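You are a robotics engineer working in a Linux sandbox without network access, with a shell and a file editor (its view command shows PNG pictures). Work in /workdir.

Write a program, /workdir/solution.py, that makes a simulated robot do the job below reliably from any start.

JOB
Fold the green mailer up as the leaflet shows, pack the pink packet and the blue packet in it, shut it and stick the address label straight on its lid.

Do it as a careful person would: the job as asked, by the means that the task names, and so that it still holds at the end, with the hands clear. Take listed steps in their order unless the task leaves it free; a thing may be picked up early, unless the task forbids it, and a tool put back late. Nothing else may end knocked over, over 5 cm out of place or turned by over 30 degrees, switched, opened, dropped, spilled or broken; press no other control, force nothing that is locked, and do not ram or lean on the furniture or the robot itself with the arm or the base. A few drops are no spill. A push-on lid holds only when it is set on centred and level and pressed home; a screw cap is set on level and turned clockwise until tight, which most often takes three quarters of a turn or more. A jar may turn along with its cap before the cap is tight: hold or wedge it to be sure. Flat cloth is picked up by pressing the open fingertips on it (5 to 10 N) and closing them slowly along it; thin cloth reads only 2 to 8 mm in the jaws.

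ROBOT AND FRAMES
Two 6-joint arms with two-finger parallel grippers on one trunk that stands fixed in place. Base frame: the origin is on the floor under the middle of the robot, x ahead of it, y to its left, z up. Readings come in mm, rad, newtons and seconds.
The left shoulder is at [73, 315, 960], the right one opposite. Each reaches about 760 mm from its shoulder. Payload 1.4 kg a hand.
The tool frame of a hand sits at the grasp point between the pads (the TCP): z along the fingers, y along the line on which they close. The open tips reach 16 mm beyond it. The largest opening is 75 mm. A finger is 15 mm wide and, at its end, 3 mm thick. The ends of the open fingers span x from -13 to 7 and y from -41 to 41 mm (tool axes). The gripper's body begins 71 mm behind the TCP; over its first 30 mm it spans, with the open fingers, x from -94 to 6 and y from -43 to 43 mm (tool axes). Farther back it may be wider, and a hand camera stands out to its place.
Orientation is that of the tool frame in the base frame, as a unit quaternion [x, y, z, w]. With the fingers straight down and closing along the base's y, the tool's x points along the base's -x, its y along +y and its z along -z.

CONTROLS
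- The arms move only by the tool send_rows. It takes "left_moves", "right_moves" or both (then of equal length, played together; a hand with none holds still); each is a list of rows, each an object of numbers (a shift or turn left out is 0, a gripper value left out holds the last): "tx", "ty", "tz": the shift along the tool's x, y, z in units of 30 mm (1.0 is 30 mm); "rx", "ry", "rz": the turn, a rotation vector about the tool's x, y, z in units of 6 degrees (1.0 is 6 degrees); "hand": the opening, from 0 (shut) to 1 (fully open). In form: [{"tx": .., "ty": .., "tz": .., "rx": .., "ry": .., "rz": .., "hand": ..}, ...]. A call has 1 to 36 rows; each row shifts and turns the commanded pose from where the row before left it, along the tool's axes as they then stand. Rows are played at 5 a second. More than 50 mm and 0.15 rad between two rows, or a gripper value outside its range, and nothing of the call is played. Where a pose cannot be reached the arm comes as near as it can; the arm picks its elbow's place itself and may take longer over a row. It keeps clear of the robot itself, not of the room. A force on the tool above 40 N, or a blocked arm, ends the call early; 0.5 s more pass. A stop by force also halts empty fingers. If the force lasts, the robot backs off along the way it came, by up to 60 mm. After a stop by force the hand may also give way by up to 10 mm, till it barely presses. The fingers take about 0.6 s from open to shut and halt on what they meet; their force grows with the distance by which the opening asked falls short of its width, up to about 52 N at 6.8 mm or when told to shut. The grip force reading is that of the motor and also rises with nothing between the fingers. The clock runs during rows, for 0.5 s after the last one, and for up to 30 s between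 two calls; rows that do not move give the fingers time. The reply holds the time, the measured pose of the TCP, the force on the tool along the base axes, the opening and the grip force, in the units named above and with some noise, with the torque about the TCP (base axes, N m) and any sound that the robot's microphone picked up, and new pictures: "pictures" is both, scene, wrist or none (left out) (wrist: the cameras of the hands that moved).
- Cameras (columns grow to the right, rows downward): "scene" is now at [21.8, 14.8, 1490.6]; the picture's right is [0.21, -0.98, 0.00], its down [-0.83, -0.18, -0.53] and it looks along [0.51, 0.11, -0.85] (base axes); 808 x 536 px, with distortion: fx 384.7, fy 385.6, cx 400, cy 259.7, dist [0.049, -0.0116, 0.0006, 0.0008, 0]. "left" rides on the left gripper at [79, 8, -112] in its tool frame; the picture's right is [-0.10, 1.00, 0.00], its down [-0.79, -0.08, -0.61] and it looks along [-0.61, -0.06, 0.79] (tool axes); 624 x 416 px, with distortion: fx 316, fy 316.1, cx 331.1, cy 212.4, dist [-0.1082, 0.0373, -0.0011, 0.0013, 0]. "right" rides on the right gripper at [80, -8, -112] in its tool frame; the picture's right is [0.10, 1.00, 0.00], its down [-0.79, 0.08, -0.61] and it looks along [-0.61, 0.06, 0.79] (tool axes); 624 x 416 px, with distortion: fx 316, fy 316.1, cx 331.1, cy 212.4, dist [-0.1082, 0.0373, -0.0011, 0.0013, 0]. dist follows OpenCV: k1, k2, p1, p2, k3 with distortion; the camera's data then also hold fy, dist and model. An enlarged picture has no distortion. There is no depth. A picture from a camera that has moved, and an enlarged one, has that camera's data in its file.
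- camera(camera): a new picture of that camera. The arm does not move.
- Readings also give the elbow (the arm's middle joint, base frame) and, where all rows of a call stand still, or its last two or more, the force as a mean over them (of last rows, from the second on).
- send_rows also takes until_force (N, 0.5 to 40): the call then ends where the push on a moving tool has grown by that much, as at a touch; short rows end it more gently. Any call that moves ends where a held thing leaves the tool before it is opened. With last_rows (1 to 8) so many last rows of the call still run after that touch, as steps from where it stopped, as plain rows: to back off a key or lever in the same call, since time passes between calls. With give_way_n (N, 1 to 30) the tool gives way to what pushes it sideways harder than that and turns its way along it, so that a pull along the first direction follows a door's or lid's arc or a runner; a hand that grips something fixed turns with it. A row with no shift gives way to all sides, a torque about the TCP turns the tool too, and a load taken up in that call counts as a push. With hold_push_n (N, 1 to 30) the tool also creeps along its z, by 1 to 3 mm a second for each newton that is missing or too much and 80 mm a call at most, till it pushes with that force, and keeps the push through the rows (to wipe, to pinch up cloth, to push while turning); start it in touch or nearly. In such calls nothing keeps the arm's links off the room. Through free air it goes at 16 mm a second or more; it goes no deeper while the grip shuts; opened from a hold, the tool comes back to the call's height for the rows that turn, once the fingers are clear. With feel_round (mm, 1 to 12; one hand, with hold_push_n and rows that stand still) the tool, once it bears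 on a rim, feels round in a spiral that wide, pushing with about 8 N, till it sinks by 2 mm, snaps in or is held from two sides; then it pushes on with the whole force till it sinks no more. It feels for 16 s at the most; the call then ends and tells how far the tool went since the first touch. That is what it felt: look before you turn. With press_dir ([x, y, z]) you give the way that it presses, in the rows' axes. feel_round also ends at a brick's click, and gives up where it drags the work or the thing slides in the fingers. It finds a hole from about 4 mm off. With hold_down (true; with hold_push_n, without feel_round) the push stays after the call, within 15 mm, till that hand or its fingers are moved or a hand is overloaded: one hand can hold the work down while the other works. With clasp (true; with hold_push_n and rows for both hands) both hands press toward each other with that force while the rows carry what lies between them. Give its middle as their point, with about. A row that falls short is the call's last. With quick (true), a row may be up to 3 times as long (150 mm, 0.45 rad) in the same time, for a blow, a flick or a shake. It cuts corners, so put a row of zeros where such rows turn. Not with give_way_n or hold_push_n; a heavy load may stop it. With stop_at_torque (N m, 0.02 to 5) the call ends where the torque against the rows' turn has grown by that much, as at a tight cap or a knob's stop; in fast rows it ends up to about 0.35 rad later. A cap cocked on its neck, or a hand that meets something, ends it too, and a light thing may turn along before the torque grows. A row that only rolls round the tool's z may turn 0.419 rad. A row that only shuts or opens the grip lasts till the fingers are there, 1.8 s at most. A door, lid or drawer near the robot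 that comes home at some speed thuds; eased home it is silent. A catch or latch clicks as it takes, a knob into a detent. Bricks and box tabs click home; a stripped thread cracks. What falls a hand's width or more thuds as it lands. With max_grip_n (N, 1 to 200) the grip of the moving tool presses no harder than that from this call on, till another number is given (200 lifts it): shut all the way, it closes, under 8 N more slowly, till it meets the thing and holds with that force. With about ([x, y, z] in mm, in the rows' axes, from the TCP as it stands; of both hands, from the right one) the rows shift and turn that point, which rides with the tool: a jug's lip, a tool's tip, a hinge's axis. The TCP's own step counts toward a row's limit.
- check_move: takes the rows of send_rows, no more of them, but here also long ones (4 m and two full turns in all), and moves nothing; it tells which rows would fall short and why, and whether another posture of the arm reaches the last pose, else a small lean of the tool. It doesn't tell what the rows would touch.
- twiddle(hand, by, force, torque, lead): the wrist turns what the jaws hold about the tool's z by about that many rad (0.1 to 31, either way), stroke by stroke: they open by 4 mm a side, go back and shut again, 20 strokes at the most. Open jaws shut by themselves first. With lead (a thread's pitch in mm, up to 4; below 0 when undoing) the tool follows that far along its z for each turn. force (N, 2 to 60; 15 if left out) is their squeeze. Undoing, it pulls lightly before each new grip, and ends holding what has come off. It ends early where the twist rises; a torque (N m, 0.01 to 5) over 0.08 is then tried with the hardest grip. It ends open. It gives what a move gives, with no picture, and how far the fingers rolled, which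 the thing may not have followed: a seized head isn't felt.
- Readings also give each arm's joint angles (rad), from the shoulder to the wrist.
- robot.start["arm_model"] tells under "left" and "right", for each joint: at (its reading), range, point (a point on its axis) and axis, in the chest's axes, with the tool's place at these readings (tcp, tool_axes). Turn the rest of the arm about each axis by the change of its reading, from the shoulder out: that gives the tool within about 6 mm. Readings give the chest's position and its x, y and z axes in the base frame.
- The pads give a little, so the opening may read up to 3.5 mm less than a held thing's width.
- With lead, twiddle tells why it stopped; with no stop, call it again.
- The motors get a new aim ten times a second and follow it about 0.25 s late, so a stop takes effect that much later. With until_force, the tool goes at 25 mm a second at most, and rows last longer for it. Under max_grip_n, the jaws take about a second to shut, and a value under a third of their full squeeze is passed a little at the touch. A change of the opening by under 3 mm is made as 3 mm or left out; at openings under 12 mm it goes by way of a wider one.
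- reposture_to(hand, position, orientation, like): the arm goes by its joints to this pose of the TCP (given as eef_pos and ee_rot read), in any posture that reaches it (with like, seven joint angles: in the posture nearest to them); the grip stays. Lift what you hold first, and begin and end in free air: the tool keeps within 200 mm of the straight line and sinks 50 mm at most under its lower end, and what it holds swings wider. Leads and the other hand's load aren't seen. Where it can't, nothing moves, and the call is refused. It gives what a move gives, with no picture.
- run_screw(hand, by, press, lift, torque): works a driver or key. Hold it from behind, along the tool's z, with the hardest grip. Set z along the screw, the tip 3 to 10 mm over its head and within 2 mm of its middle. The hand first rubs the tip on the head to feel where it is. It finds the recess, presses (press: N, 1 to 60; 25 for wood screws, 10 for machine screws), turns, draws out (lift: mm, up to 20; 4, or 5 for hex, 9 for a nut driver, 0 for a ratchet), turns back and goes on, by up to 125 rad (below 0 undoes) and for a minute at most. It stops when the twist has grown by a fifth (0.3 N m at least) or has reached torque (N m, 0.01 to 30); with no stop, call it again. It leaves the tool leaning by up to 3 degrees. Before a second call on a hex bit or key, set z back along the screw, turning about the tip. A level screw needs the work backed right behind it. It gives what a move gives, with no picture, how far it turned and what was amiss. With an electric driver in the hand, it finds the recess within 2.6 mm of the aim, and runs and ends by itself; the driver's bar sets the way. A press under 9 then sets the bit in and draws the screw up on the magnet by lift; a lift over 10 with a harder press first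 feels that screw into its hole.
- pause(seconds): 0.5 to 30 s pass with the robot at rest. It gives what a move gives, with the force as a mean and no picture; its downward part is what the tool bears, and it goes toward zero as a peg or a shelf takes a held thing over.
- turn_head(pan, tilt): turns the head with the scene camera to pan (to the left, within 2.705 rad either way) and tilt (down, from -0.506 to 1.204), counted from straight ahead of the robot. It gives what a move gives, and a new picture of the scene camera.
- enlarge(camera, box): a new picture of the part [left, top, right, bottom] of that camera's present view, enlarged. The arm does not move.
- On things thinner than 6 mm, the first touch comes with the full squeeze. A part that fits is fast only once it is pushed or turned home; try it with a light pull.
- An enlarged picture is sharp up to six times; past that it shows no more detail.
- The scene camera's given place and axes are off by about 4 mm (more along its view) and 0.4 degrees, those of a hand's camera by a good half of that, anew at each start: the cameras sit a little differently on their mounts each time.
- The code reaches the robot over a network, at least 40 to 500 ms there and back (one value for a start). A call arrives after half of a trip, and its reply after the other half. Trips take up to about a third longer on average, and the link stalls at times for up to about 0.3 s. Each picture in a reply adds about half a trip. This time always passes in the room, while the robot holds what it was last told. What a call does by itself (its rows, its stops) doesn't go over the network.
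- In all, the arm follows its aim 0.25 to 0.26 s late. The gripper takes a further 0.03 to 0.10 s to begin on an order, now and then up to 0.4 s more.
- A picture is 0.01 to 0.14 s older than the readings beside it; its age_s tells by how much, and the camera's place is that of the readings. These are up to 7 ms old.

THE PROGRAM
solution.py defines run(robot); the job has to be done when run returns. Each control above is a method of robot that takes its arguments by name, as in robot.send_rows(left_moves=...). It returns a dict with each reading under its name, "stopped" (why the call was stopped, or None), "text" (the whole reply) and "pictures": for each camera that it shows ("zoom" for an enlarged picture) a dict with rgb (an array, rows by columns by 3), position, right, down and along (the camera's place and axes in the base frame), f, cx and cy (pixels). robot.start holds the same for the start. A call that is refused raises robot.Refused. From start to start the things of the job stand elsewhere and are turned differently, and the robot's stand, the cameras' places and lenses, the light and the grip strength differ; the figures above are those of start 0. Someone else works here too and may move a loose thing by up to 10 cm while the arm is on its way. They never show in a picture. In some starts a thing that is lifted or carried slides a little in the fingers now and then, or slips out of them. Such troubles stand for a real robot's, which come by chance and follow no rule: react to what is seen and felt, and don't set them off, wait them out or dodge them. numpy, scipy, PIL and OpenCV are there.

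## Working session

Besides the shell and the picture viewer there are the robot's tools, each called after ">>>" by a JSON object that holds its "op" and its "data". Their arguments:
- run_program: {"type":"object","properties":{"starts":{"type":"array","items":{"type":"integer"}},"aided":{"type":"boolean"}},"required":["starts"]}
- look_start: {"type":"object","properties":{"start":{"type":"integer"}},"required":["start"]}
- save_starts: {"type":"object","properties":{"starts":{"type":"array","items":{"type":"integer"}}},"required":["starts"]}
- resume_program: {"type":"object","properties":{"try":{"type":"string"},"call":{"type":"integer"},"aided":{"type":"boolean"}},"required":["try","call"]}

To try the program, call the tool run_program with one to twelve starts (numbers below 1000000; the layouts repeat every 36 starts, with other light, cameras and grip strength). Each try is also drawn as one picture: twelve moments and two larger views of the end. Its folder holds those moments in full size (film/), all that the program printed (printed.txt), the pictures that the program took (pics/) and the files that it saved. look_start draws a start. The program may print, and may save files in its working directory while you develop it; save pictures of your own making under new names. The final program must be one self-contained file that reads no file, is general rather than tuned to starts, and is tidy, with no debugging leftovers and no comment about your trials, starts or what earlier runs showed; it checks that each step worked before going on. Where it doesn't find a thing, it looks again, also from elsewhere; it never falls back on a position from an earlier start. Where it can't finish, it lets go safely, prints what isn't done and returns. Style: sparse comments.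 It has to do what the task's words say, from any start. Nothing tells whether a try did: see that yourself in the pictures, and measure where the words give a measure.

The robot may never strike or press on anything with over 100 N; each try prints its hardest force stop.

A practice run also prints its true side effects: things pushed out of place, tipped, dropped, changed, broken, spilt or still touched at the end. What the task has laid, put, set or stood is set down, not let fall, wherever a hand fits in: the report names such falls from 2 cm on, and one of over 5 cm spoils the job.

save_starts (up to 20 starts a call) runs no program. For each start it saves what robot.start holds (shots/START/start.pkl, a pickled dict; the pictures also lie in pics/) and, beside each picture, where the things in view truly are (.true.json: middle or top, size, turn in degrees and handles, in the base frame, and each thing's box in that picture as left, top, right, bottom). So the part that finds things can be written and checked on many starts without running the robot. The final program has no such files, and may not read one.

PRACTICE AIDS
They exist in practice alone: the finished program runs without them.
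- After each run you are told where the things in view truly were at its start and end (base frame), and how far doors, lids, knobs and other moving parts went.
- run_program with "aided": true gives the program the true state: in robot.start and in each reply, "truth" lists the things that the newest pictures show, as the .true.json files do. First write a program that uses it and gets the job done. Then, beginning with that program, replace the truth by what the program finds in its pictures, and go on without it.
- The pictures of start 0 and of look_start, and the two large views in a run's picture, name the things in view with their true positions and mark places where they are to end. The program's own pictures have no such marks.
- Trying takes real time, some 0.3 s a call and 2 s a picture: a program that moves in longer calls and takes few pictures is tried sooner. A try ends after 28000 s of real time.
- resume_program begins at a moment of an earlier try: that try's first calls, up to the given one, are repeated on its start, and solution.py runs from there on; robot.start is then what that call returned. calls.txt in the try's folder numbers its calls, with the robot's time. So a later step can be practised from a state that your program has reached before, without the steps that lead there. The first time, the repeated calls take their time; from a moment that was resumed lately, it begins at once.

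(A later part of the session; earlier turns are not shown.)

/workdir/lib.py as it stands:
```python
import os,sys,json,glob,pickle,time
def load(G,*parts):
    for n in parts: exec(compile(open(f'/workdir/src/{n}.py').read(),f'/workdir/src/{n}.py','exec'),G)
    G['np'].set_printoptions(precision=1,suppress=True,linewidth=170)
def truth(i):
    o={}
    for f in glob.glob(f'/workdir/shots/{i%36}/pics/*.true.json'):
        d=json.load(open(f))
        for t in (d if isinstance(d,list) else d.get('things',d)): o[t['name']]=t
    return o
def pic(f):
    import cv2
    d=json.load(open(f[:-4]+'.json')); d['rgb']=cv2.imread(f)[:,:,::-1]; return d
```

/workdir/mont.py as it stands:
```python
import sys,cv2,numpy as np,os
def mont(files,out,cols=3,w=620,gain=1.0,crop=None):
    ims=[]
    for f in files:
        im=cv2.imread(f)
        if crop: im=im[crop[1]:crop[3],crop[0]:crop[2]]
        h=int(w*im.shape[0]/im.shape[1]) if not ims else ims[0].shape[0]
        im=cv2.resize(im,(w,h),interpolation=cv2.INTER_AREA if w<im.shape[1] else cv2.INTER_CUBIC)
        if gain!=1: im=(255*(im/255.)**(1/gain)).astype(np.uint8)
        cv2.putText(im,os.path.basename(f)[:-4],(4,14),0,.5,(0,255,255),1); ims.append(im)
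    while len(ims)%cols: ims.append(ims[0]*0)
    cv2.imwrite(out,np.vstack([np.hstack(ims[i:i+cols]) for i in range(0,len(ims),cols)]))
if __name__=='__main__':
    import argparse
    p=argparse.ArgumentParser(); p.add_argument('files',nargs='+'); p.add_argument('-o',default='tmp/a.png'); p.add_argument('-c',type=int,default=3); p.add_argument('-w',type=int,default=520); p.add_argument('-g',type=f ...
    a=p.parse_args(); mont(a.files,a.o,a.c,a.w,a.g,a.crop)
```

```bash
cd /workdir && cat src/sight.py src/survey.py
```

```text
def tint(rgb, colour):
    """Above zero where a pixel has the colour."""
    r, g, b = np.moveaxis(rgb, -1, 0)
    excess, least = {"green": (g - np.maximum(r, b), 0.11), "blue": (b - np.maximum(r, g), 0.16),
                     "pink": (np.minimum((r + b) / 2 - g, r - b), 0.13)}[colour]
    return excess / ((r + g + b) / 3 + 15) - least


class Chart:
    """A level grid of points, to which pictures are mapped."""

    def __init__(self, low, high, pitch, height=TABLE):
        self.low, self.pitch, self.height = np.array(low[:2], float), pitch, height
        x, y = np.meshgrid(*(np.arange(a, b, pitch) for a, b in zip(self.low, high)))
        self.points = np.dstack([x, y, np.full(x.shape, height)])

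    def cells(self, points):
        return (np.asarray(points)[..., :2] - self.low) / self.pitch

    def shadow(self, solids, eye):
        """The cells that these convex solids hide from the eye."""
        mask = np.zeros(self.points.shape[:2], np.uint8)
        for points in solids:
            cast = eye + (points - eye) * (self.height - eye[2]) / np.minimum(points[:, 2:] - eye[2], -1)
            cv2.fillConvexPoly(mask, cv2.convexHull((8 * self.cells(cast)).astype(np.int32)), 1, shift=3)
        return mask > 0

    def patches(self, mask, least):
        """The points of each connected patch of at least that area, the largest first."""
        count, index = cv2.connectedComponents(mask.astype(np.uint8), connectivity=4)
        areas = np.bincount(index.ravel()) * self.pitch ** 2
        return [self.points[index == i, :2].astype(np.float32) for i in np.argsort(-areas) if i and areas[i] > least]


class View:
    """A picture with the pose of its camera."""

    def __init__(self, picture, correction):
        axes = Rotation.from_matrix(np.transpose([picture[axis] for axis in ("right", "down", "along")])).as_matrix()
        self.correction, self.pose = correction, correction @ frame(axes, picture["position"])
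        self.eye = self.pose[:3, 3]
        self.focus, self.centre = np.array([picture["f"], picture.get("fy", picture["f"])]), (picture["cx"], picture["cy"])
        self.lens = picture.get("dist", np.zeros(5))
        self.rgb = cv2.GaussianBlur(np.float32(picture["rgb"]), (0, 0), 0.7)

    def project(self, points):
        local = apply(inverse(self.pose), points)
        x, y = np.moveaxis(np.clip(local[..., :2] / np.maximum(local[..., 2:], 1), -1.5, 1.5), -1, 0)
        r, (k1, k2, p1, p2) = x * x + y * y, self.lens[:4]
        scale = 1 + r * (k1 + k2 * r) + 2 * (p1 * y + p2 * x)
        return np.float32(np.stack([x * scale + p2 * r, y * scale + p1 * r], -1) * self.focus + self.centre)

    def sample(self, points):
        """The colours at a grid of points; not a number where they are hidden or out of view."""
        return cv2.remap(self.rgb, self.project(points), None, cv2.INTER_LINEAR, borderValue=[np.nan] * 3)

    def covered(self, solids):
        mask = np.zeros(self.rgb.shape[:2], np.uint8)
        for points in solids:
            if ((points - self.eye) @ self.pose[:3, 2]).min() > 30:
                cv2.fillConvexPoly(mask, cv2.convexHull(self.project(points).astype(np.int32)), 1)
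        return cv2.dilate(mask, np.ones((11, 11))) > 0

    def hide(self, solids):
        self.rgb[self.covered(solids)] = np.nan

    @cached_property
    def green(self):
        return tint(self.rgb, "green") > 0

    def edges(self, points, normals, reach):
        """How far along each normal the green ends, sought within `reach` pixels, and a pixel's size there."""
        pixel = (points - self.eye) @ self.pose[:3, 2] / self.focus[0]
        steps = np.arange(-reach, reach + 1.0)
        green = tint(self.sample(points[:, None] + (normals * pixel[:, None])[:, None] * steps[:, None]), "green")
        inner, outer = green[:, :-1], green[:, 1:]
        found = np.where((inner > 0) & (outer <= 0), steps[:-1] + inner / np.maximum(inner - outer, 1e-6), np.inf)
        return found[np.arange(len(found)), np.abs(found).argmin(1)] * pixel, pixel


def panel_rim(name):
    """Points round a panel, the way out at each, and whether the edge is a cut one."""
    outline = np.array(PANELS[name][3], np.float32)
    sense = np.sign(cv2.contourArea(outline, True))
    rim = [(*point, *unit([q[1] - p[1], p[0] - q[0]]) * sense)
           for p, q in zip(outline, np.roll(outline, -1, 0)) for point in strung(p, q, 4.5)[1:-1]]
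    points, out = np.hsplit(np.array(rim), 2)
    cut = [all(cv2.pointPolygonTest(np.float32(panel[3]), tuple(p), False) < 0 for panel in PANELS.values()) for p in points + out]
    return np.c_[points, np.zeros(len(rim))], np.c_[out, np.zeros(len(rim))], np.array(cut)


RIMS = {name: panel_rim(name) for name in PANELS}
BOUNDS = {name: ConvexHull(panel[3]).equations for name, panel in PANELS.items()}


def hangs_from(name, crease):
    return name is not None and (name == crease or hangs_from(PANELS[name][0], crease))


def card_solids(place, angles):
    return [apply(place @ T, [(u, v, CARD / 2) for u, v in PANELS[name][3]]) for name, T in folded(angles).items()]


def first_hit(eye, points, poses):
    """Where the ray to each point meets the card, as a share of the way to the point."""
    nearest = np.full(len(points), np.inf)
    for name, T in poses.items():
        start = apply(inverse(T), eye)
        rays = apply(inverse(T), points) - start
        share = (CARD * (start[2] > 0) - start[2]) / rays[:, 2]
        inside = ((start + share[:, None] * rays)[:, :2] @ BOUNDS[name][:, :2].T + BOUNDS[name][:, 2]).max(1) < 0.3
        nearest = np.where(inside & (share > 0), np.minimum(nearest, share), nearest)
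    return nearest


def contour(eye, place, angles):
    """Where the eye sees the green of the card end: the points, their normals and their panels' numbers."""
    poses, rows = {name: place @ T for name, T in folded(angles).items()}, []
    for number, (name, T) in enumerate(poses.items()):
        points, out, cut = RIMS[name]
        points, out = apply(T, points + CARD * UP * (apply(inverse(T), eye)[2] > 0)), out @ T[:3, :3].T
        rays = unit(points - eye)
        across = np.cross(rays, np.cross(T[:3, 2], out))
        normals = unit(across)
        facing = (normals * out).sum(1) * (np.linalg.norm(across, axis=1) > 0.5)
        brown = cut & ((rays * out).sum(1) < -0.7)
        rows.append(np.c_[points, normals * np.sign(facing)[:, None], brown, np.full(len(cut), number)][np.abs(facing) > 0.06])
    rows = np.concatenate(rows)
    behind = first_hit(eye, rows[:, :3] + 3.5 * rows[:, 3:6], poses)
    rows = rows[np.isinf(behind) | ((rows[:, 6] > 0) & (behind > 1.01))]
    return rows[:, :3], rows[:, 3:6], rows[:, 7].astype(int)


def match(view, clues, pose, yaws, reach, pitch):
    """The pose near this one, turned by one of the yaws, in which each clue's solids cover the most of its evidence; and the mean of that."""
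    corners = apply(pose, np.concatenate([solid for _, solids in clues for solid in solids]))
    middle, radius = pose[:3, 3], np.linalg.norm(corners - pose[:3, 3], axis=1).max() + np.ptp(corners[:, 2])
    wide, close = (Chart(middle - r, middle + r, pitch, middle[2]) for r in (radius + reach, radius))
    colours = view.sample(wide.points)
    seen = [cv2.GaussianBlur(np.float32(evidence(colours)) * np.isfinite(colours[..., 0]), (0, 0), 1.5) for evidence, _ in clues]
    found = []
    for yaw in yaws:
        turned = tipped(middle, UP, yaw) @ pose
        masks = np.float32([close.shadow([apply(turned, solid) for solid in solids], view.eye) for _, solids in clues])
        _, score, _, cell = cv2.minMaxLoc(sum(cv2.matchTemplate(*pair, cv2.TM_CCORR) for pair in zip(seen, masks)))
        found.append((score, shifted(turned, [*(pitch * np.array(cell) - reach), 0]), score / masks.sum()))
    return max(found, key=lambda f: f[0])[1:]


def locate(view, place, angles, yaws, reach):
    return match(view, [(lambda rgb: 2 * (tint(rgb, "green") > 0) - 1, card_solids(np.eye(4), angles))], place, yaws, reach, 4)[0]


# `agreed` and `missed` count the visible points of the contour that do and do not lie on an edge in the picture;
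# `stray` is the green area (cm2) that the fit leaves unexplained.
Fit = namedtuple("Fit", "place angles information agreed missed stray")


def fit_card(view, place, angles, pivot=None):
    """Fit the place and the angles of the loose creases; with a pivot the card may also leave the table."""
    loose = [name for name, angle in angles.items() if angle % 90]
    hangs = np.array([[hangs_from(name, crease) for crease in loose] for name in PANELS])
    lying = 1e-5 if pivot is None else 1
    prior = np.r_[30, 30, 30 * lying, 0.2 * lying, 0.2 * lying, 0.2, [0.08] * len(loose)] ** -2.0
    middle, angles, total = place[:3, 3] if pivot is None else pivot, dict(angles), np.zeros(len(prior))
    for reach in (30, 24, 18, 13, 9, 7, 7) + (() if pivot is None else (5, 4, 4)):
        points, normals, panels = contour(view.eye, place, angles)
        offsets, pixel = view.edges(points, normals, reach)
        hinges = [(np.cross(place[:3, :3] @ axis, points - apply(place, point)) * normals).sum(1)
                  for point, axis in (crease_line(name, angles) for name in loose)]
        slopes = np.c_[normals, np.cross(points - middle, normals), np.reshape(hinges, (-1, len(points))).T * hangs[panels]]
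        found, step = np.isfinite(offsets), np.zeros(len(prior))
        slopes, wanted = slopes[found] / pixel[found, None], offsets[found] / pixel[found]
        for _ in range(5):
            weighted = slopes.T / (1 + ((wanted - slopes @ step) * 4 / reach) ** 2)
            information = weighted @ slopes + np.diag(prior)
            step = np.linalg.solve(information, weighted @ wanted - prior * total)
        total += step
        place = nudge(step, middle) @ place
        angles.update({name: angles[name] + math.degrees(change) for name, change in zip(loose, step[6:])})
    seen, close = np.isfinite(view.sample(points[None])[0, :, 0]), np.abs(offsets) < 0.62 * reach * pixel
    stray = (view.green & ~view.covered(card_solids(place, angles))).sum() * pixel.mean() ** 2 / 100
    return Fit(place, angles, information, (seen & close).sum(), (seen & ~close).sum(), stray)


def reshaped(mask, how, cells):
    return cv2.morphologyEx(np.uint8(mask), how, cv2.getStructuringElement(cv2.MORPH_ELLIPSE, (cells, cells))) > 0


def packet_clues(colour):
    return [(lambda rgb: 3 * (tint(rgb, colour) > 0), [PACKET])]


def grey(rgb, wood):
    """The brightness of what has no colour, relative to the table's."""
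    red, green, blue = np.moveaxis(rgb / wood, -1, 0)
    return np.where((blue > 1.35 * red) & (blue > 1.2 * green) & (green > red), red, np.nan)


def label_clues(wood):
    margin = [block(x, y, [0]) for x, y in (((-58, 58), (46, 92)), ((-58, -50), (-12, 46)), ((50, 58), (-12, 46)))]
    return [(lambda rgb: 2 * reshaped(grey(rgb, wood) > 0.9, cv2.MORPH_CLOSE, 5) - 1, [LABEL]),
            (lambda rgb: 3 * (grey(rgb, wood) < 0.8) - 1, margin)]


def wood_colour(view):
    colours = view.sample(Chart((300, -350), (600, 350), 8).points)
    warmth = colours[..., 0] / (colours[..., 2] + 5)
    return np.median(colours[warmth > 0.9 * np.nanpercentile(warmth, 90)], axis=0)


def wooden(rgb, wood):
    shade = rgb / wood
    level = shade.mean(-1, keepdims=True)
    return ((np.abs(shade - level) < 0.09 * level) & (level > 0.4)).all(-1)


def find_table(view, wood):
    """The corner of the room in which the table stands, with x toward the wall behind and y toward the one on the left."""
    chart = Chart((100, -700), (1100, 800), 4)
    points = chart.points[reshaped(wooden(view.sample(chart.points), wood), cv2.MORPH_OPEN, 5)]

    def edge(values):
        values = np.sort(values)
        rank = np.arange(len(values))
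        scores = rank - np.searchsorted(values, values - 12) - 0.3 * rank[::-1]
        return scores.max(), values[scores.argmax()]

    found = [(R, *map(edge, (points @ R).T[:2])) for R in (turn(UP, yaw) for yaw in np.arange(-12.25, 12.5, 0.5))]
    R, (_, x), (_, y) = max(found, key=lambda f: f[1][0] + f[2][0])
    return frame(R, R @ [x, y, TABLE])


def find_others(view, wood, table, known):
    """Solids round whatever else stands on the table. What hides the table's far edge is tall and leans back."""
    chart = Chart((100, -800), (1000, 750), 4)
    colours, (x, y, _) = view.sample(chart.points), np.moveaxis(apply(inverse(table), chart.points), -1, 0)
    explained = wooden(colours, wood) | reshaped(chart.shadow(known, view.eye), cv2.MORPH_DILATE, 9) | np.isnan(colours[..., 0])
    mask = reshaped((15 - DEPTH < x) & (x < -25) & (y < -25) & ~explained, cv2.MORPH_OPEN, 5)
    for points in chart.patches(mask, 900):
        foot = cv2.approxPolyDP(cv2.convexHull(points), 4, True)[:, 0]
        foot = np.c_[foot, np.full(len(foot), TABLE)]
        tall = apply(inverse(table), foot)[:, 0].max() > -60
        yield np.r_[foot - 50 * UP, foot, foot + (table[:3, :3] @ [70, 0, 270] if tall else 35 * UP)]
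AREA = (140, -720), (860, 720)
PACKETS = ("pink", "blue")
# How far off an arm's joints, its base and its camera may be, then the head camera (mm and rad).
ARM_ERRORS = np.repeat([0.02, 0.07, 8, 0.02, 2, 0.005], 3)
HEAD_ERRORS = np.repeat([5, 0.007], 3)
Sighting = namedtuple("Sighting", "arm q way assumed place pivot weight")


def merit(fit):
    return fit.agreed - 2 * fit.missed - 3 * fit.stray - 5 * max(0, fit.angles["front"] - 102)


def sound(fit):
    return fit.agreed - 2 * fit.missed > 40


def doubts(crease, angle):
    """The other ways in which a crease that was worked on may stand."""
    if crease == "base":
        return [{"base": base, "back": back} for base, back in ((15, 15), (35, 35), (0, 80))]
    if angle == 90:
        return [{"lid": 55, "tuck": 55}] if crease == "lid" else []
    return [{crease: other} for other in (1, 12, 30, 55, 80, 105)]


class Surveyor(Mover):
    """Finds the things on the table, and the errors of the arms and cameras."""

    def __init__(self, robot):
        super().__init__(robot)
        self.sight, self.sightings, self.contacts, self.errors = np.eye(4), [], [], np.zeros(45)
        self.wide = View(robot.turn_head(pan=0, tilt=1.0)["pictures"]["scene"], self.sight)
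        self.wood = wood_colour(self.wide)
        self.table = find_table(self.wide, self.wood)
        self.furnish()

    def view(self, low, high, top=80):
        """An enlarged picture of that part of the table, without the robot."""
        corners = self.wide.project(block(*zip(low[:2], high[:2]), (TABLE, TABLE + top)))
        size = np.array(self.wide.rgb.shape[1::-1])
        box = np.r_[np.clip(corners.min(0), 0, size - 60), np.clip(corners.max(0), 60, size)]
        view = View(self.robot.enlarge(camera="scene", box=box.astype(int).tolist())["pictures"]["zoom"], self.sight)
        view.hide(self.robot_solids())
        return view

    def view_round(self, points, margin=50):
        return self.view(points.min(0) - margin, points.max(0) + margin, points[:, 2].max() - TABLE)

    def hand_view(self, arm):
        self.hold(arm, pictures="wrist")
        view = View(self.reply["pictures"][arm.name], arm.pose @ arm.mount @ inverse(arm.read))
        view.hide(self.robot_solids())
        return view

    def robot_solids(self):
        solids, cube = [block((-100, 153), (-450, 450), (855, 890))], block(*[(-34, 34)] * 3)
        for arm in self.arms:
            joints = limbs(arm, arm.q)[1]
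            solids += [apply(arm.pose, solid) for solid in hand_shape(4 * round(arm.opening / 4)).solids]
            solids += [np.r_[cube + p, cube + q] for p, q in zip(joints, joints[1:])]
        return solids

    def search(self, guess, seek):
        """Where a thing may be, with the picture that shows it: as guessed, then as seen from the head and from the hands."""
        if guess is not None:
            yield guess, []
        self.rest()
        view = self.view(*AREA)
        yield seek(view), []
        for arm in self.arms:
            for y in (250, 90):
                self.travel(arm, Touch(posed(attitude(-25 * arm.side, 4), [290, y * arm.side, 945]), WIDEST))
                view = self.hand_view(arm)
                yield seek(view), [view]
            self.rest(arm)

    def find(self, name):
        """The pose of a packet, or of the label on its feeder."""
        clues, height = (packet_clues(name), 9) if name in PACKETS else (label_clues(self.wood), 75)
        halves = [self.table @ frame(None, [-350, y, height]) for y in (-300, -880)]

        def seek(view):
            return max((match(view, clues, half, range(0, 360, 12), 292, 4) for half in halves), key=lambda found: found[1])[0]

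        for guess, views in self.search(self.loose.get(name), seek):
            for view in [self.view_round(guess[None, :3, 3], 100), *views]:
                pose, score = match(view, clues, guess, range(0, 360, 6), 60, 2)
                self.noted("find", name, view, pose, score)
                if score > 0.65 and gap(pose, guess)[0] < 45:
                    self.loose[name] = match(view, clues[:1], pose, np.arange(-8, 8, 0.5), 6, 0.75)[0]
                    if name == "label":
                        self.loose["feeder"] = self.loose[name]
                    self.furnish()
                    return self.loose[name]
        raise Failed(f"the {name}{' packet' * (name in PACKETS)} is not to be seen")

    def card(self, place=None):
        return apply(self.place if place is None else place, card_points(tuple(self.angles.items())))

    def card_view(self, place):
        view = self.view_round(self.card(place))
        view.hide([apply(T, SOLIDS[name]) for name, T in self.loose.items()])
        self.seen = view
        return view

    def look(self, *creases):
        """Find the mailer's place and angles; the named creases may stand anyhow."""
        middle = frame(None, [430, -40, TABLE])
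        known = self.place if self.place[2, 3] else None
        for guess, _ in self.search(known, lambda view: locate(view, middle, self.angles, self.headings(), 320)):
            view = self.card_view(guess)
            starts = guess, locate(view, guess, self.angles, range(-24, 25, 4), 60)
            fit = max((fit_card(view, place, self.angles) for place in starts), key=merit)
            for crease in creases:
                guesses = [{**fit.angles, **doubt} for doubt in doubts(crease, fit.angles[crease])]
                other = max([fit, *(fit_card(view, fit.place, angles) for angles in guesses)], key=merit)
                if merit(other) > merit(fit) + 15:
                    fit = other
            self.noted("look", view, fit)
            if sound(fit):
                self.place, self.angles = fit.place, fit.angles
                if self.angles["lid"] > 90:
                    self.angles["lid"] = 89
                if self.angles["base"] < 5:
                    self.angles["base"] = 0
                return
        raise Failed("the mailer is not to be seen")

    def glance(self):
        """Check the mailer's place while the hands are at it."""
        fit = fit_card(self.card_view(self.place), self.place, self.angles)
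        self.noted("glance", self.seen, fit)
        if fit.missed > fit.agreed or gap(fit.place, self.place)[0] > 25:
            raise Failed("the mailer was moved")
        if sound(fit):
            self.place = fit.place

    def headings(self):
        """A shut box looks the same from both ends."""
        return heading(self.place) + np.arange(-60, 61, 6) if self.angles["lid"] > 45 else range(0, 360, 6)

    def take_stock(self):
        self.rest()
        view = self.view(*AREA)
        self.table = find_table(view, self.wood)
        self.furnish()
        self.rest()
        self.look()
        for name in (*PACKETS, "label"):
            self.find(name)
        known = card_solids(self.place, self.angles) + [apply(T, SOLIDS[name]) for name, T in self.loose.items()]
        self.others = list(find_others(view, self.wood, self.table, known))
        self.furnish()

    def viewpoints(self, arm, count):
        """Widely differing poses from which the hand's camera sees much of the blank."""
        found = []
        eye, along = np.array([79, 8 * arm.side, -112]), unit([-0.5, -0.06 * arm.side, 0.87])
        for _ in range(4000):
            R = attitude(*RANDOM.uniform([-150, -35, -75], [150, 60, 75]))
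            ray = R @ along
            target = apply(self.place, [0, 55, 0]) + [*RANDOM.uniform(-60, 60, 2), 0]
            touch = Touch(posed(R, target - ray * RANDOM.uniform(230, 330), eye))
            if ray[2] < -0.5 and touch.pose[2, 3] > TABLE + 85 and arm.at_ease(arm.solve(touch.pose), 0.15):
                spare = margins(self.stage({arm: touch, self.hand(arm.side): self.resting(self.hand(arm.side))}), self.room)
                if all(m > (15 if "joints" in name else 35) for name, m in spare.items() if name.startswith((arm.name, "hands"))):
                    found.append((arm.solve(touch.pose), touch))
            if len(found) > 12 * count:
                break
        chosen = found[:1]
        while len(chosen) < min(count, len(found)):
            chosen.append(max(found, key=lambda f: min(np.linalg.norm(f[0] - q) for q, _ in chosen)))
        while chosen:
            yield chosen.pop(np.argmin([np.abs(q - arm.aim).max() for q, _ in chosen]))[1]

    def sighting(self, view, arm=None):
        pivot = (arm.pose if arm else self.place)[:3, 3]
        view.hide([apply(T, SOLIDS[name]) for name, T in self.loose.items()])
        fit = fit_card(view, locate(view, self.place, self.angles, (-8, -4, 0, 4, 8), 80), self.angles, pivot)
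        self.noted("sighting", view, fit)
        if fit.agreed < 70 + 3 * fit.missed:
            return []
        spread = np.linalg.inv(fit.information) + np.diag(np.repeat([0.6, 0.002] if arm else [0.3, 0.0005], 3) ** 2)
        return [Sighting(arm, arm and arm.q, arm and arm.way[0], arm.pose @ arm.mount if arm else self.sight,
                         fit.place, pivot, np.linalg.inv(np.linalg.cholesky(spread)))]

    def calibrate(self):
        """Look at the flat blank with every camera, and find the errors that make all the sightings agree."""
        self.take_stock()
        sightings, before = self.sighting(self.view_round(self.card())), self.place
        for arm in self.arms:
            seen = []
            for count in (9, 4, 4):
                for touch in self.viewpoints(arm, count) if len(seen) < 8 else ():
                    self.travel(arm, touch, 35)
                    seen += self.sighting(self.hand_view(arm), arm)
            self.rest(arm)
            if len(seen) < 6 or not sightings:
                raise Failed("the cameras do not see enough of the blank")
            sightings += seen
        self.look()
        if gap(before, self.place)[0] > 4:
            raise Failed("the blank was moved")
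        self.sightings = sightings
        self.adjust()
        self.take_stock()

    def adjust(self):
        def misfit(x):
            errors, (dx, dy, yaw) = x[:42] * np.r_[ARM_ERRORS, ARM_ERRORS, HEAD_ERRORS], x[42:]
            for arm, e in zip(self.arms, (errors[:18], errors[18:36])):
                arm.offset, arm.base, arm.mount = e[:6], nudge(e[6:12], arm.shoulder), nudge(e[12:], [79, 0, -112])
            self.sight, out = nudge(errors[36:], self.wide.eye), [x]
            first = self.sightings[0].place
            place = frame(turn(UP, heading(first) + 5 * yaw), [*first[:2, 3] + [50 * dx, 50 * dy], TABLE])
            for s in self.sightings:
                camera = s.arm.true_pose(s.q, s.way) @ s.arm.mount if s.arm else self.sight
                off = s.assumed @ inverse(camera) @ place @ inverse(s.place)
                out.append(s.weight @ np.r_[apply(off, s.pivot) - s.pivot, rot_log(off[:3, :3])])
            out += [np.full(6, 0.6 * (apply(arm.true_pose(q), TIP)[2] - TABLE - CARD)) for arm, q in self.contacts]
            return np.concatenate(out)

        for _ in range(3):
            start, slopes, weights = misfit(self.errors), approx_fprime(self.errors, misfit, 1e-4), 1
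            for _ in range(10):
                step = np.linalg.solve(slopes.T * weights @ slopes, -slopes.T * weights @ start)
                left = ((start + slopes @ step)[len(step):].reshape(-1, 6) ** 2).mean(1)
                weights = np.r_[np.ones(len(step)), np.repeat(1 / (1 + left / 6), 6)]
            self.errors = self.errors + step
        self.noted("adjusted", misfit(self.errors))
        if np.median(np.abs(misfit(self.errors))) > 2:
            self.sightings = []
            raise Failed("the cameras do not agree")
```

```bash
cd /workdir && cat src/blank.py ck.py src/dev3.py; python3 mont.py runs/095_start51/s159_look.jpg runs/095_start57/s119_look.jpg runs/095_start57/s142_look.jpg runs/095_start57/s140_set.jpg -c 2 -w 800
```

```text
def mirrored(points):
    return [(-u, v) for u, v in points][::-1]


def symmetric(points):
    return points + mirrored(points)


def blank_panels():
    """Panels by name: parent, a point on the crease, the direction away from it, and the outline."""
    ear = [(85.4, 62.7), (136, 62.7), (139.5, 65.6), (139.5, 104.3), (115.3, 118), (85.4, 120.5)]
    panels = {
        "base": (None, (0, 59), (0, -1), symmetric([(88.5, -59), (88.5, 59)])),
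        "front": ("base", (0, -59), (0, -1),
                  symmetric([(5.2, -113.1), (9.1, -117), (10.5, -122.2), (85.4, -122.2), (85.4, -59)])),
        "back": ("base", (0, 59), (0, 1), symmetric([(85.4, 59), (85.4, 122)])),
        "lid": ("back", (0, 122), (0, 1), symmetric([(77.3, 122), (77.3, 236.4)])),
        "tuck": ("lid", (0, 236.4), (0, 1),
                 symmetric([(72, 236.4), (72, 271.5), (70.2, 279.8), (65.8, 286.9), (59, 291.8), (50.5, 293.4)])),
    }
    right = {
        "front ear": ("front", 85.4, [(u, -v) for u, v in ear][::-1]),
        "back ear": ("back", 85.4, ear),
        "wing": ("lid", 77.3, [(77.3, 124), (93.7, 130.8), (104, 138.4), (117, 152.8), (130.7, 173.5),
                               (130.7, 211.6), (77.3, 229.6)]),
        "outer": ("base", 88.5, [(88.5, -60.1), (151.3, -60.1), (151.3, 60.1), (88.5, 60.1)]),
        "top": ("outer", 151.3, [(151.3, -56.1), (158, -56.1), (158, 56.1), (151.3, 56.1)]),
        "inner": ("top", 158, [(158, -56), (219.1, -53), (219.1, 53), (158, 56)]),
    }
    for s in (1, -1):
        for name, (parent, u, outline) in right.items():
            parent = (parent, s) if parent in right else parent
            panels[name, s] = (parent, (s * u, 0), (s, 0), outline if s > 0 else mirrored(outline))
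    return panels


PANELS = blank_panels()
CARD = 3.0


@lru_cache(4096)
def creased(name, angle):
    _, point, away, _ = PANELS[name]
    return nudge(np.array([0, 0, 0, away[1], -away[0], 0]) * math.radians(angle), np.array([*point, CARD / 2]))


def panel_pose(name, angles):
    """A panel's move from its place in the flat blank, for crease angles in degrees. The base may tip about its back edge."""
    return panel_pose(PANELS[name][0], angles) @ creased(name, angles.get(name, 0.0)) if name else np.eye(4)


def folded(angles):
    return {name: panel_pose(name, angles) for name in PANELS}


def crease_line(name, angles):
    """A point on a crease, and the axis about which it folds."""
    _, point, away, _ = PANELS[name]
    T = panel_pose(name, angles)
    return apply(T, [*point, CARD / 2]), T[:3, :3] @ [away[1], -away[0], 0]


@lru_cache(None)
def panel_size(name):
    """A panel's length along its crease, and its width from there."""
    _, point, away, outline = PANELS[name]
    out = (np.array(outline) - point) @ away
    return np.ptp(np.array(outline)[out < 0.1] @ away[::-1]), out.max()


def crease_moment(name, angle, rest):
    """The moment (N mm) that holds a crease at this angle."""
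    spring = max(12.0, 0.44 * abs(angle) + 5, 0.8 * abs(rest) + 9)
    ears = np.interp(angle, [135, 143], [0, 250]) if name in ("front", "back") else 0
    return ears + 1.35 * panel_size(name)[0] * min(1.0, max(-1.0 if rest < 10 else -0.2, (angle - rest) / spring))


def sprung_back(angle):
    return math.copysign(max(0.0, 0.56 * abs(angle) - 5), angle)
"""exec-able: B(run,start,ck) gives the worker of a checkpoint"""
import sys,os; sys.path.insert(0,'/workdir')
os.environ['OMP_NUM_THREADS']=os.environ['OPENBLAS_NUM_THREADS']='1'
from lib import load,truth,pic
load(globals(),*'core blank shape plan sight mover survey pack arrange fold lid label main dev3'.split())
log=print; UNTIL=None; LIMIT=1e9
class _R: start=None; Refused=Exception
def B(run,start,ck): return restore(_R(),f'/workdir/runs/{run:03d}_start{start}/ck_{ck}.pkl')
def zoom_of(run,start,snap):
    """the program's picture that a snap was drawn on"""
    import glob
    d=f'/workdir/runs/{run:03d}_start{start}'; s=cv2.imread(glob.glob(f'{d}/s{snap:03d}_*')[0]); best=None
    from PIL import Image
    for f in sorted(glob.glob(d+'/pics/*.png')):
        if Image.open(f).size==s.shape[1::-1]:
            e=np.abs(cv2.GaussianBlur(cv2.imread(f),(0,0),.7)[::3,::3].astype(int)-s[::3,::3]).mean()
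            if best is None or e<best[0]: best=e,f
    return pic(best[1])
def overlay(v,place,angles,k=1):
    im=cv2.resize(np.nan_to_num(v.rgb)[:,:,::-1].astype(np.uint8),None,fx=k,fy=k); P,N,_=contour(v.eye,place,angles); o,px=v.edges(P,N,7)
    for p,ok in zip(v.project(P),np.abs(o)<4.3*px): cv2.circle(im,tuple(int(round((c+.5)*k-.5)) for c in p),1,(255,255,0) if ok else (0,0,255),-1)
    q=v.project(P)*k; a,b=np.maximum(q.min(0)-25,0).astype(int),(q.max(0)+25).astype(int); return im[a[1]:b[1],a[0]:b[0]]
def side_by_side(*ims):
    h=max(i.shape[0] for i in ims); cv2.imwrite('/workdir/tmp/a.png',np.hstack([np.pad(i,((0,h-i.shape[0]),(0,4),(0,0))) for i in ims]))
def hand_pic(b,arm,run,start,snap):
    """a hand's picture as a View; sets the arm's joints from it"""
    p=zoom_of(run,start,snap); s=pickle.load(open(f'/workdir/shots/{start%36}/start.pkl','rb')); n=arm.name
    cam=inverse(frame(Rotation.from_quat(s[n+'_ee_rot']).as_matrix(),s[n+'_eef_pos']))@View(s['pictures'][n],np.eye(4)).pose
    arm.read=View(p,np.eye(4)).pose@inverse(cam); arm.q=arm.aim=arm.joints_for(arm.read); arm.lead=np.zeros(6)
    return View(p,arm.pose@arm.mount@inverse(arm.read))
import os, pickle, sys, io, zlib, time, glob, traceback
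np.set_printoptions(precision=1, suppress=True, linewidth=190)
STEPSNAP=0; LOG=None; DRY=False; T0=time.time(); NSNAP=[0]; TRUTH={}
def log(*a):
    global LOG
    LOG = LOG or open('log.txt', 'w'); _print(*a, file=LOG, flush=True)
_print=print
NAMES={'front wall':'front','back wall':'back','lid':'lid','tuck flap':'tuck'}
for _w,_s in(('right',1),('left',-1)):
    for _a,_b in(('front ear',)*2,('back ear',)*2,('lid wing','wing'),('outer wall','outer'),('wall top','top'),('inner wall','inner')): NAMES[f'{_w} {_a}']=(_b,_s)
def short(k): return k if isinstance(k,str) else 'LR'[k[1]>0]+''.join(w[0] for w in k[0].split())
def true_angles(): return {v:TRUTH['green mailer '+k]['now'] for k,v in NAMES.items() if 'green mailer '+k in TRUTH}
def where(n):
    t=TRUTH.get(n); return f"{[round(c) for c in t['centre']]} {t['yaw']:.0f}"+(f" tilt {t['tilt']}" if t.get('tilt') else '') if t else '-'
def mine(T): return f"{[round(c) for c in T[:3,3]]} {heading(T):.0f}"
def told(est=None):
    o=[]
    for k,v in sorted(true_angles().items(),key=lambda kv:short(kv[0])):
        off=est is not None and abs(est[k]-v)>3.5
        if off or abs(v)>1.5 and abs(v-90)>3: o.append('%s=%.0f'%(short(k),v)+('(%.0f)'%est[k] if off else ''))
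    return ' '.join(o)
def save(tag,rgb,pts=()):
    im=np.nan_to_num(rgb)[:,:,::-1].astype(np.uint8).copy()
    for p in pts: cv2.circle(im,tuple(int(round(k)) for k in p),1,(0,0,255))
    cv2.imwrite(f's{NSNAP[0]:03d}_{tag}.jpg',im); NSNAP[0]+=1; return 's%03d'%(NSNAP[0]-1)
def snap(b,tag,cam='scene'):
    if cam=='scene':
        x,y=b.wide.project(apply(b.place,[0,20,50])); r=b.robot.enlarge(camera=cam,box=[int(x-150),int(y-110),int(x+150),int(y+90)]); cam='zoom'
    else: r=b.robot.camera(camera=cam)
    log('*',save(tag,r['pictures'][cam]['rgb']),tag,where('green mailer'),told(),'open',[a.opening for a in b.arms]); return r
def trace(b,arm,t,miss,extra): log('    ',arm.name[0],'miss',miss,'F',t.axes@t.force,'extra',extra[:t.free],'read',-t.axes@arm.force); STEPSNAP and b.snap('g',arm.name)
def worst(make,settings,room):
    w={}
    for i,st in enumerate(make(*settings)):
        for k,v in margins(st,room).items():
            if v<float(os.environ.get("SHOW",6)) and v<w.get(k,(99,))[0]: w[k]=(round(v),i)
    return w
def planned(b,what,make,s):
    if not len(s): return
    w=worst(make,s,b.room); log('  plan',what,np.array(s).round().astype(int).tolist(),w); b.drawn(what,make(*s))
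    for a in b.arms:
        m,i=w.get(a.name+' joints',(9,0))
        if m<0: log('    joints',a.name,np.round(a.solve(make(*s)[i].hands[a].pose),2).tolist())
class Until(BaseException): pass
def noted(b,what,*a):
    if what=='route':
        if a[1]>12: log('  route',a[0].name,'%.0f'%a[1],[int(i) for i in a[2]])
    elif what=='rest':
        d=gap(a[0].read,a[0].links(a[0].aim)[0])
        if d[0]>8 or d[1]>0.03: log('  REST OFF',a[0].name,'%.0f %.1f'%(d[0],np.degrees(d[1])))
    elif what in('find','hover'):
        n,v,T,sc=a; k=n.split()[0]; log(' ',what,save(what,v.rgb,v.project(apply(T,Shape(SOLIDS[k],pitch=8).points))),n,mine(T),'%.2f'%sc,'true',where('address label' if k=='label' else k+' packet'))
    elif what in('look','glance'):
        v,F=a; log(' ',what,save(what,v.rgb,v.project(contour(v.eye,F.place,F.angles)[0])),F.agreed,F.missed,mine(F.place),'true',where('green mailer'),told(F.angles))
    elif what=='sighting':
        v,F=a; d=gap(F.place,b.place); log('     sight',save(what,v.rgb,v.project(contour(v.eye,F.place,F.angles)[0])),F.agreed,F.missed,'%.1f %.1f'%(d[0],np.degrees(d[1])))
    elif what=='adjusted': r=a[0][len(b.errors):].reshape(-1,6); log('  adjusted max %.1f'%np.abs(b.errors).max(),'rms',np.sqrt((r**2).mean(1)))
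    elif what=='course': log('  course',[(round(c),[bearings(p).round().astype(int).tolist() for p in ps]) for c,_,ps in sorted(a[0],key=lambda f:f[0])][:1])
    elif what=='failed': log('FAILED',a[0]); b.snap('failed')
    elif what=='step':
        b.nstep=getattr(b,'nstep',-1)+1; checkpoint(b,a[0])
        if UNTIL and UNTIL in a[0]: raise Until
    else: log(' ',what,*[np.round(x) if not isinstance(x,str) else x for x in a])
Mover.snap=snap; Mover.trace=trace; Mover.planned=planned; Mover.noted=noted; Mover.drawn=lambda *a:None
_take=Body.take
def take(self,reply):
    odd=[l for l in reply['text'].split('\n') if not l.startswith(('t:','left_','right_','chest','head pan','taken','stops so far')) and not('joints allow' in l and '[0.0, 0.0]' not in l and '[0.0, -0.0]' not in l) and 'times;' not in l]
    if odd and reply.get('t'): log('!!',reply.get('t'),' | '.join(odd)[:300])
    return _take(self,reply)
Body.take=take
class Counted:
    def __init__(self,robot,n=0): self._r,self._n=robot,n; self.start,self.Refused=robot.start,robot.Refused
    def __getattr__(self,name):
        f=getattr(self._r,name)
        def call(**k):
            if os.path.exists('/workdir/tmp/STOP') or time.time()-T0>LIMIT: raise Until
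            self._n+=1; r=f(**k)
            if r.get('pictures') and r.get('truth'): TRUTH.clear(); TRUTH.update({t['name']:t for t in r['truth']})
            return r
        return call
class _P(pickle.Pickler):
    def persistent_id(self,o):
        if isinstance(o,Counted): return 'robot'
        if isinstance(o,type) and globals().get(o.__name__) is o and o.__module__ in(Body.__module__,Touch.__module__): return o.__name__
def checkpoint(b,name):
    f=io.BytesIO(); keep=b.reply,b.wide.rgb; b.reply={k:v for k,v in b.reply.items() if k!='pictures'}; b.seen=None; b.wide.rgb=np.zeros(b.wide.rgb.shape,bool)
    _P(f).dump(b); b.reply,b.wide.rgb=keep
    pickle.dump((b.robot._n,zlib.compress(f.getvalue())),open(f'ck_{b.nstep}.pkl','wb'))
    log('==',b.nstep,name,'| call',b.robot._n,'t',b.reply.get('t'),'real %.0f cpu %.0f'%(time.time()-T0,time.process_time()))
def restore(robot,path):
    n,blob=pickle.load(open(path,'rb')); robot=Counted(robot,n)
    class U(pickle.Unpickler):
        def persistent_load(self,k): return robot if k=='robot' else globals()[k]
    b=U(io.BytesIO(zlib.decompress(blob))).load(); b.nstep-=1; b.tries=Counter(); b.cramped=Counter(); b.furnish(); return b
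def fix(b): pass
def run(robot):
    globals().update(print=lambda *a:None,T0=time.time())
    try:
        if RESUME:
            S=os.getcwd().split('start')[1]; r,k=RESUME.get(S) or RESUME['']; b=restore(robot,glob.glob(f'/workdir/runs/{r:03d}_start{S}/ck_{k}.pkl')[0]); fix(b)
        else: b=Worker(Counted(robot))
        b.work(); log('DONE t',b.reply.get('t'),'real %.0f cpu %.0f'%(time.time()-T0,time.process_time())); b.snap('done'); log(*[n+' '+where(n) for n in('address label','pink packet','blue packet')])
    except Until: log('UNTIL')
    except Failed as e: log('GAVE UP',e)
    except Exception: log('CRASH',traceback.format_exc()[-1500:])
    if not DRY: robot.turn_head(pan=2.5,tilt=0)
```

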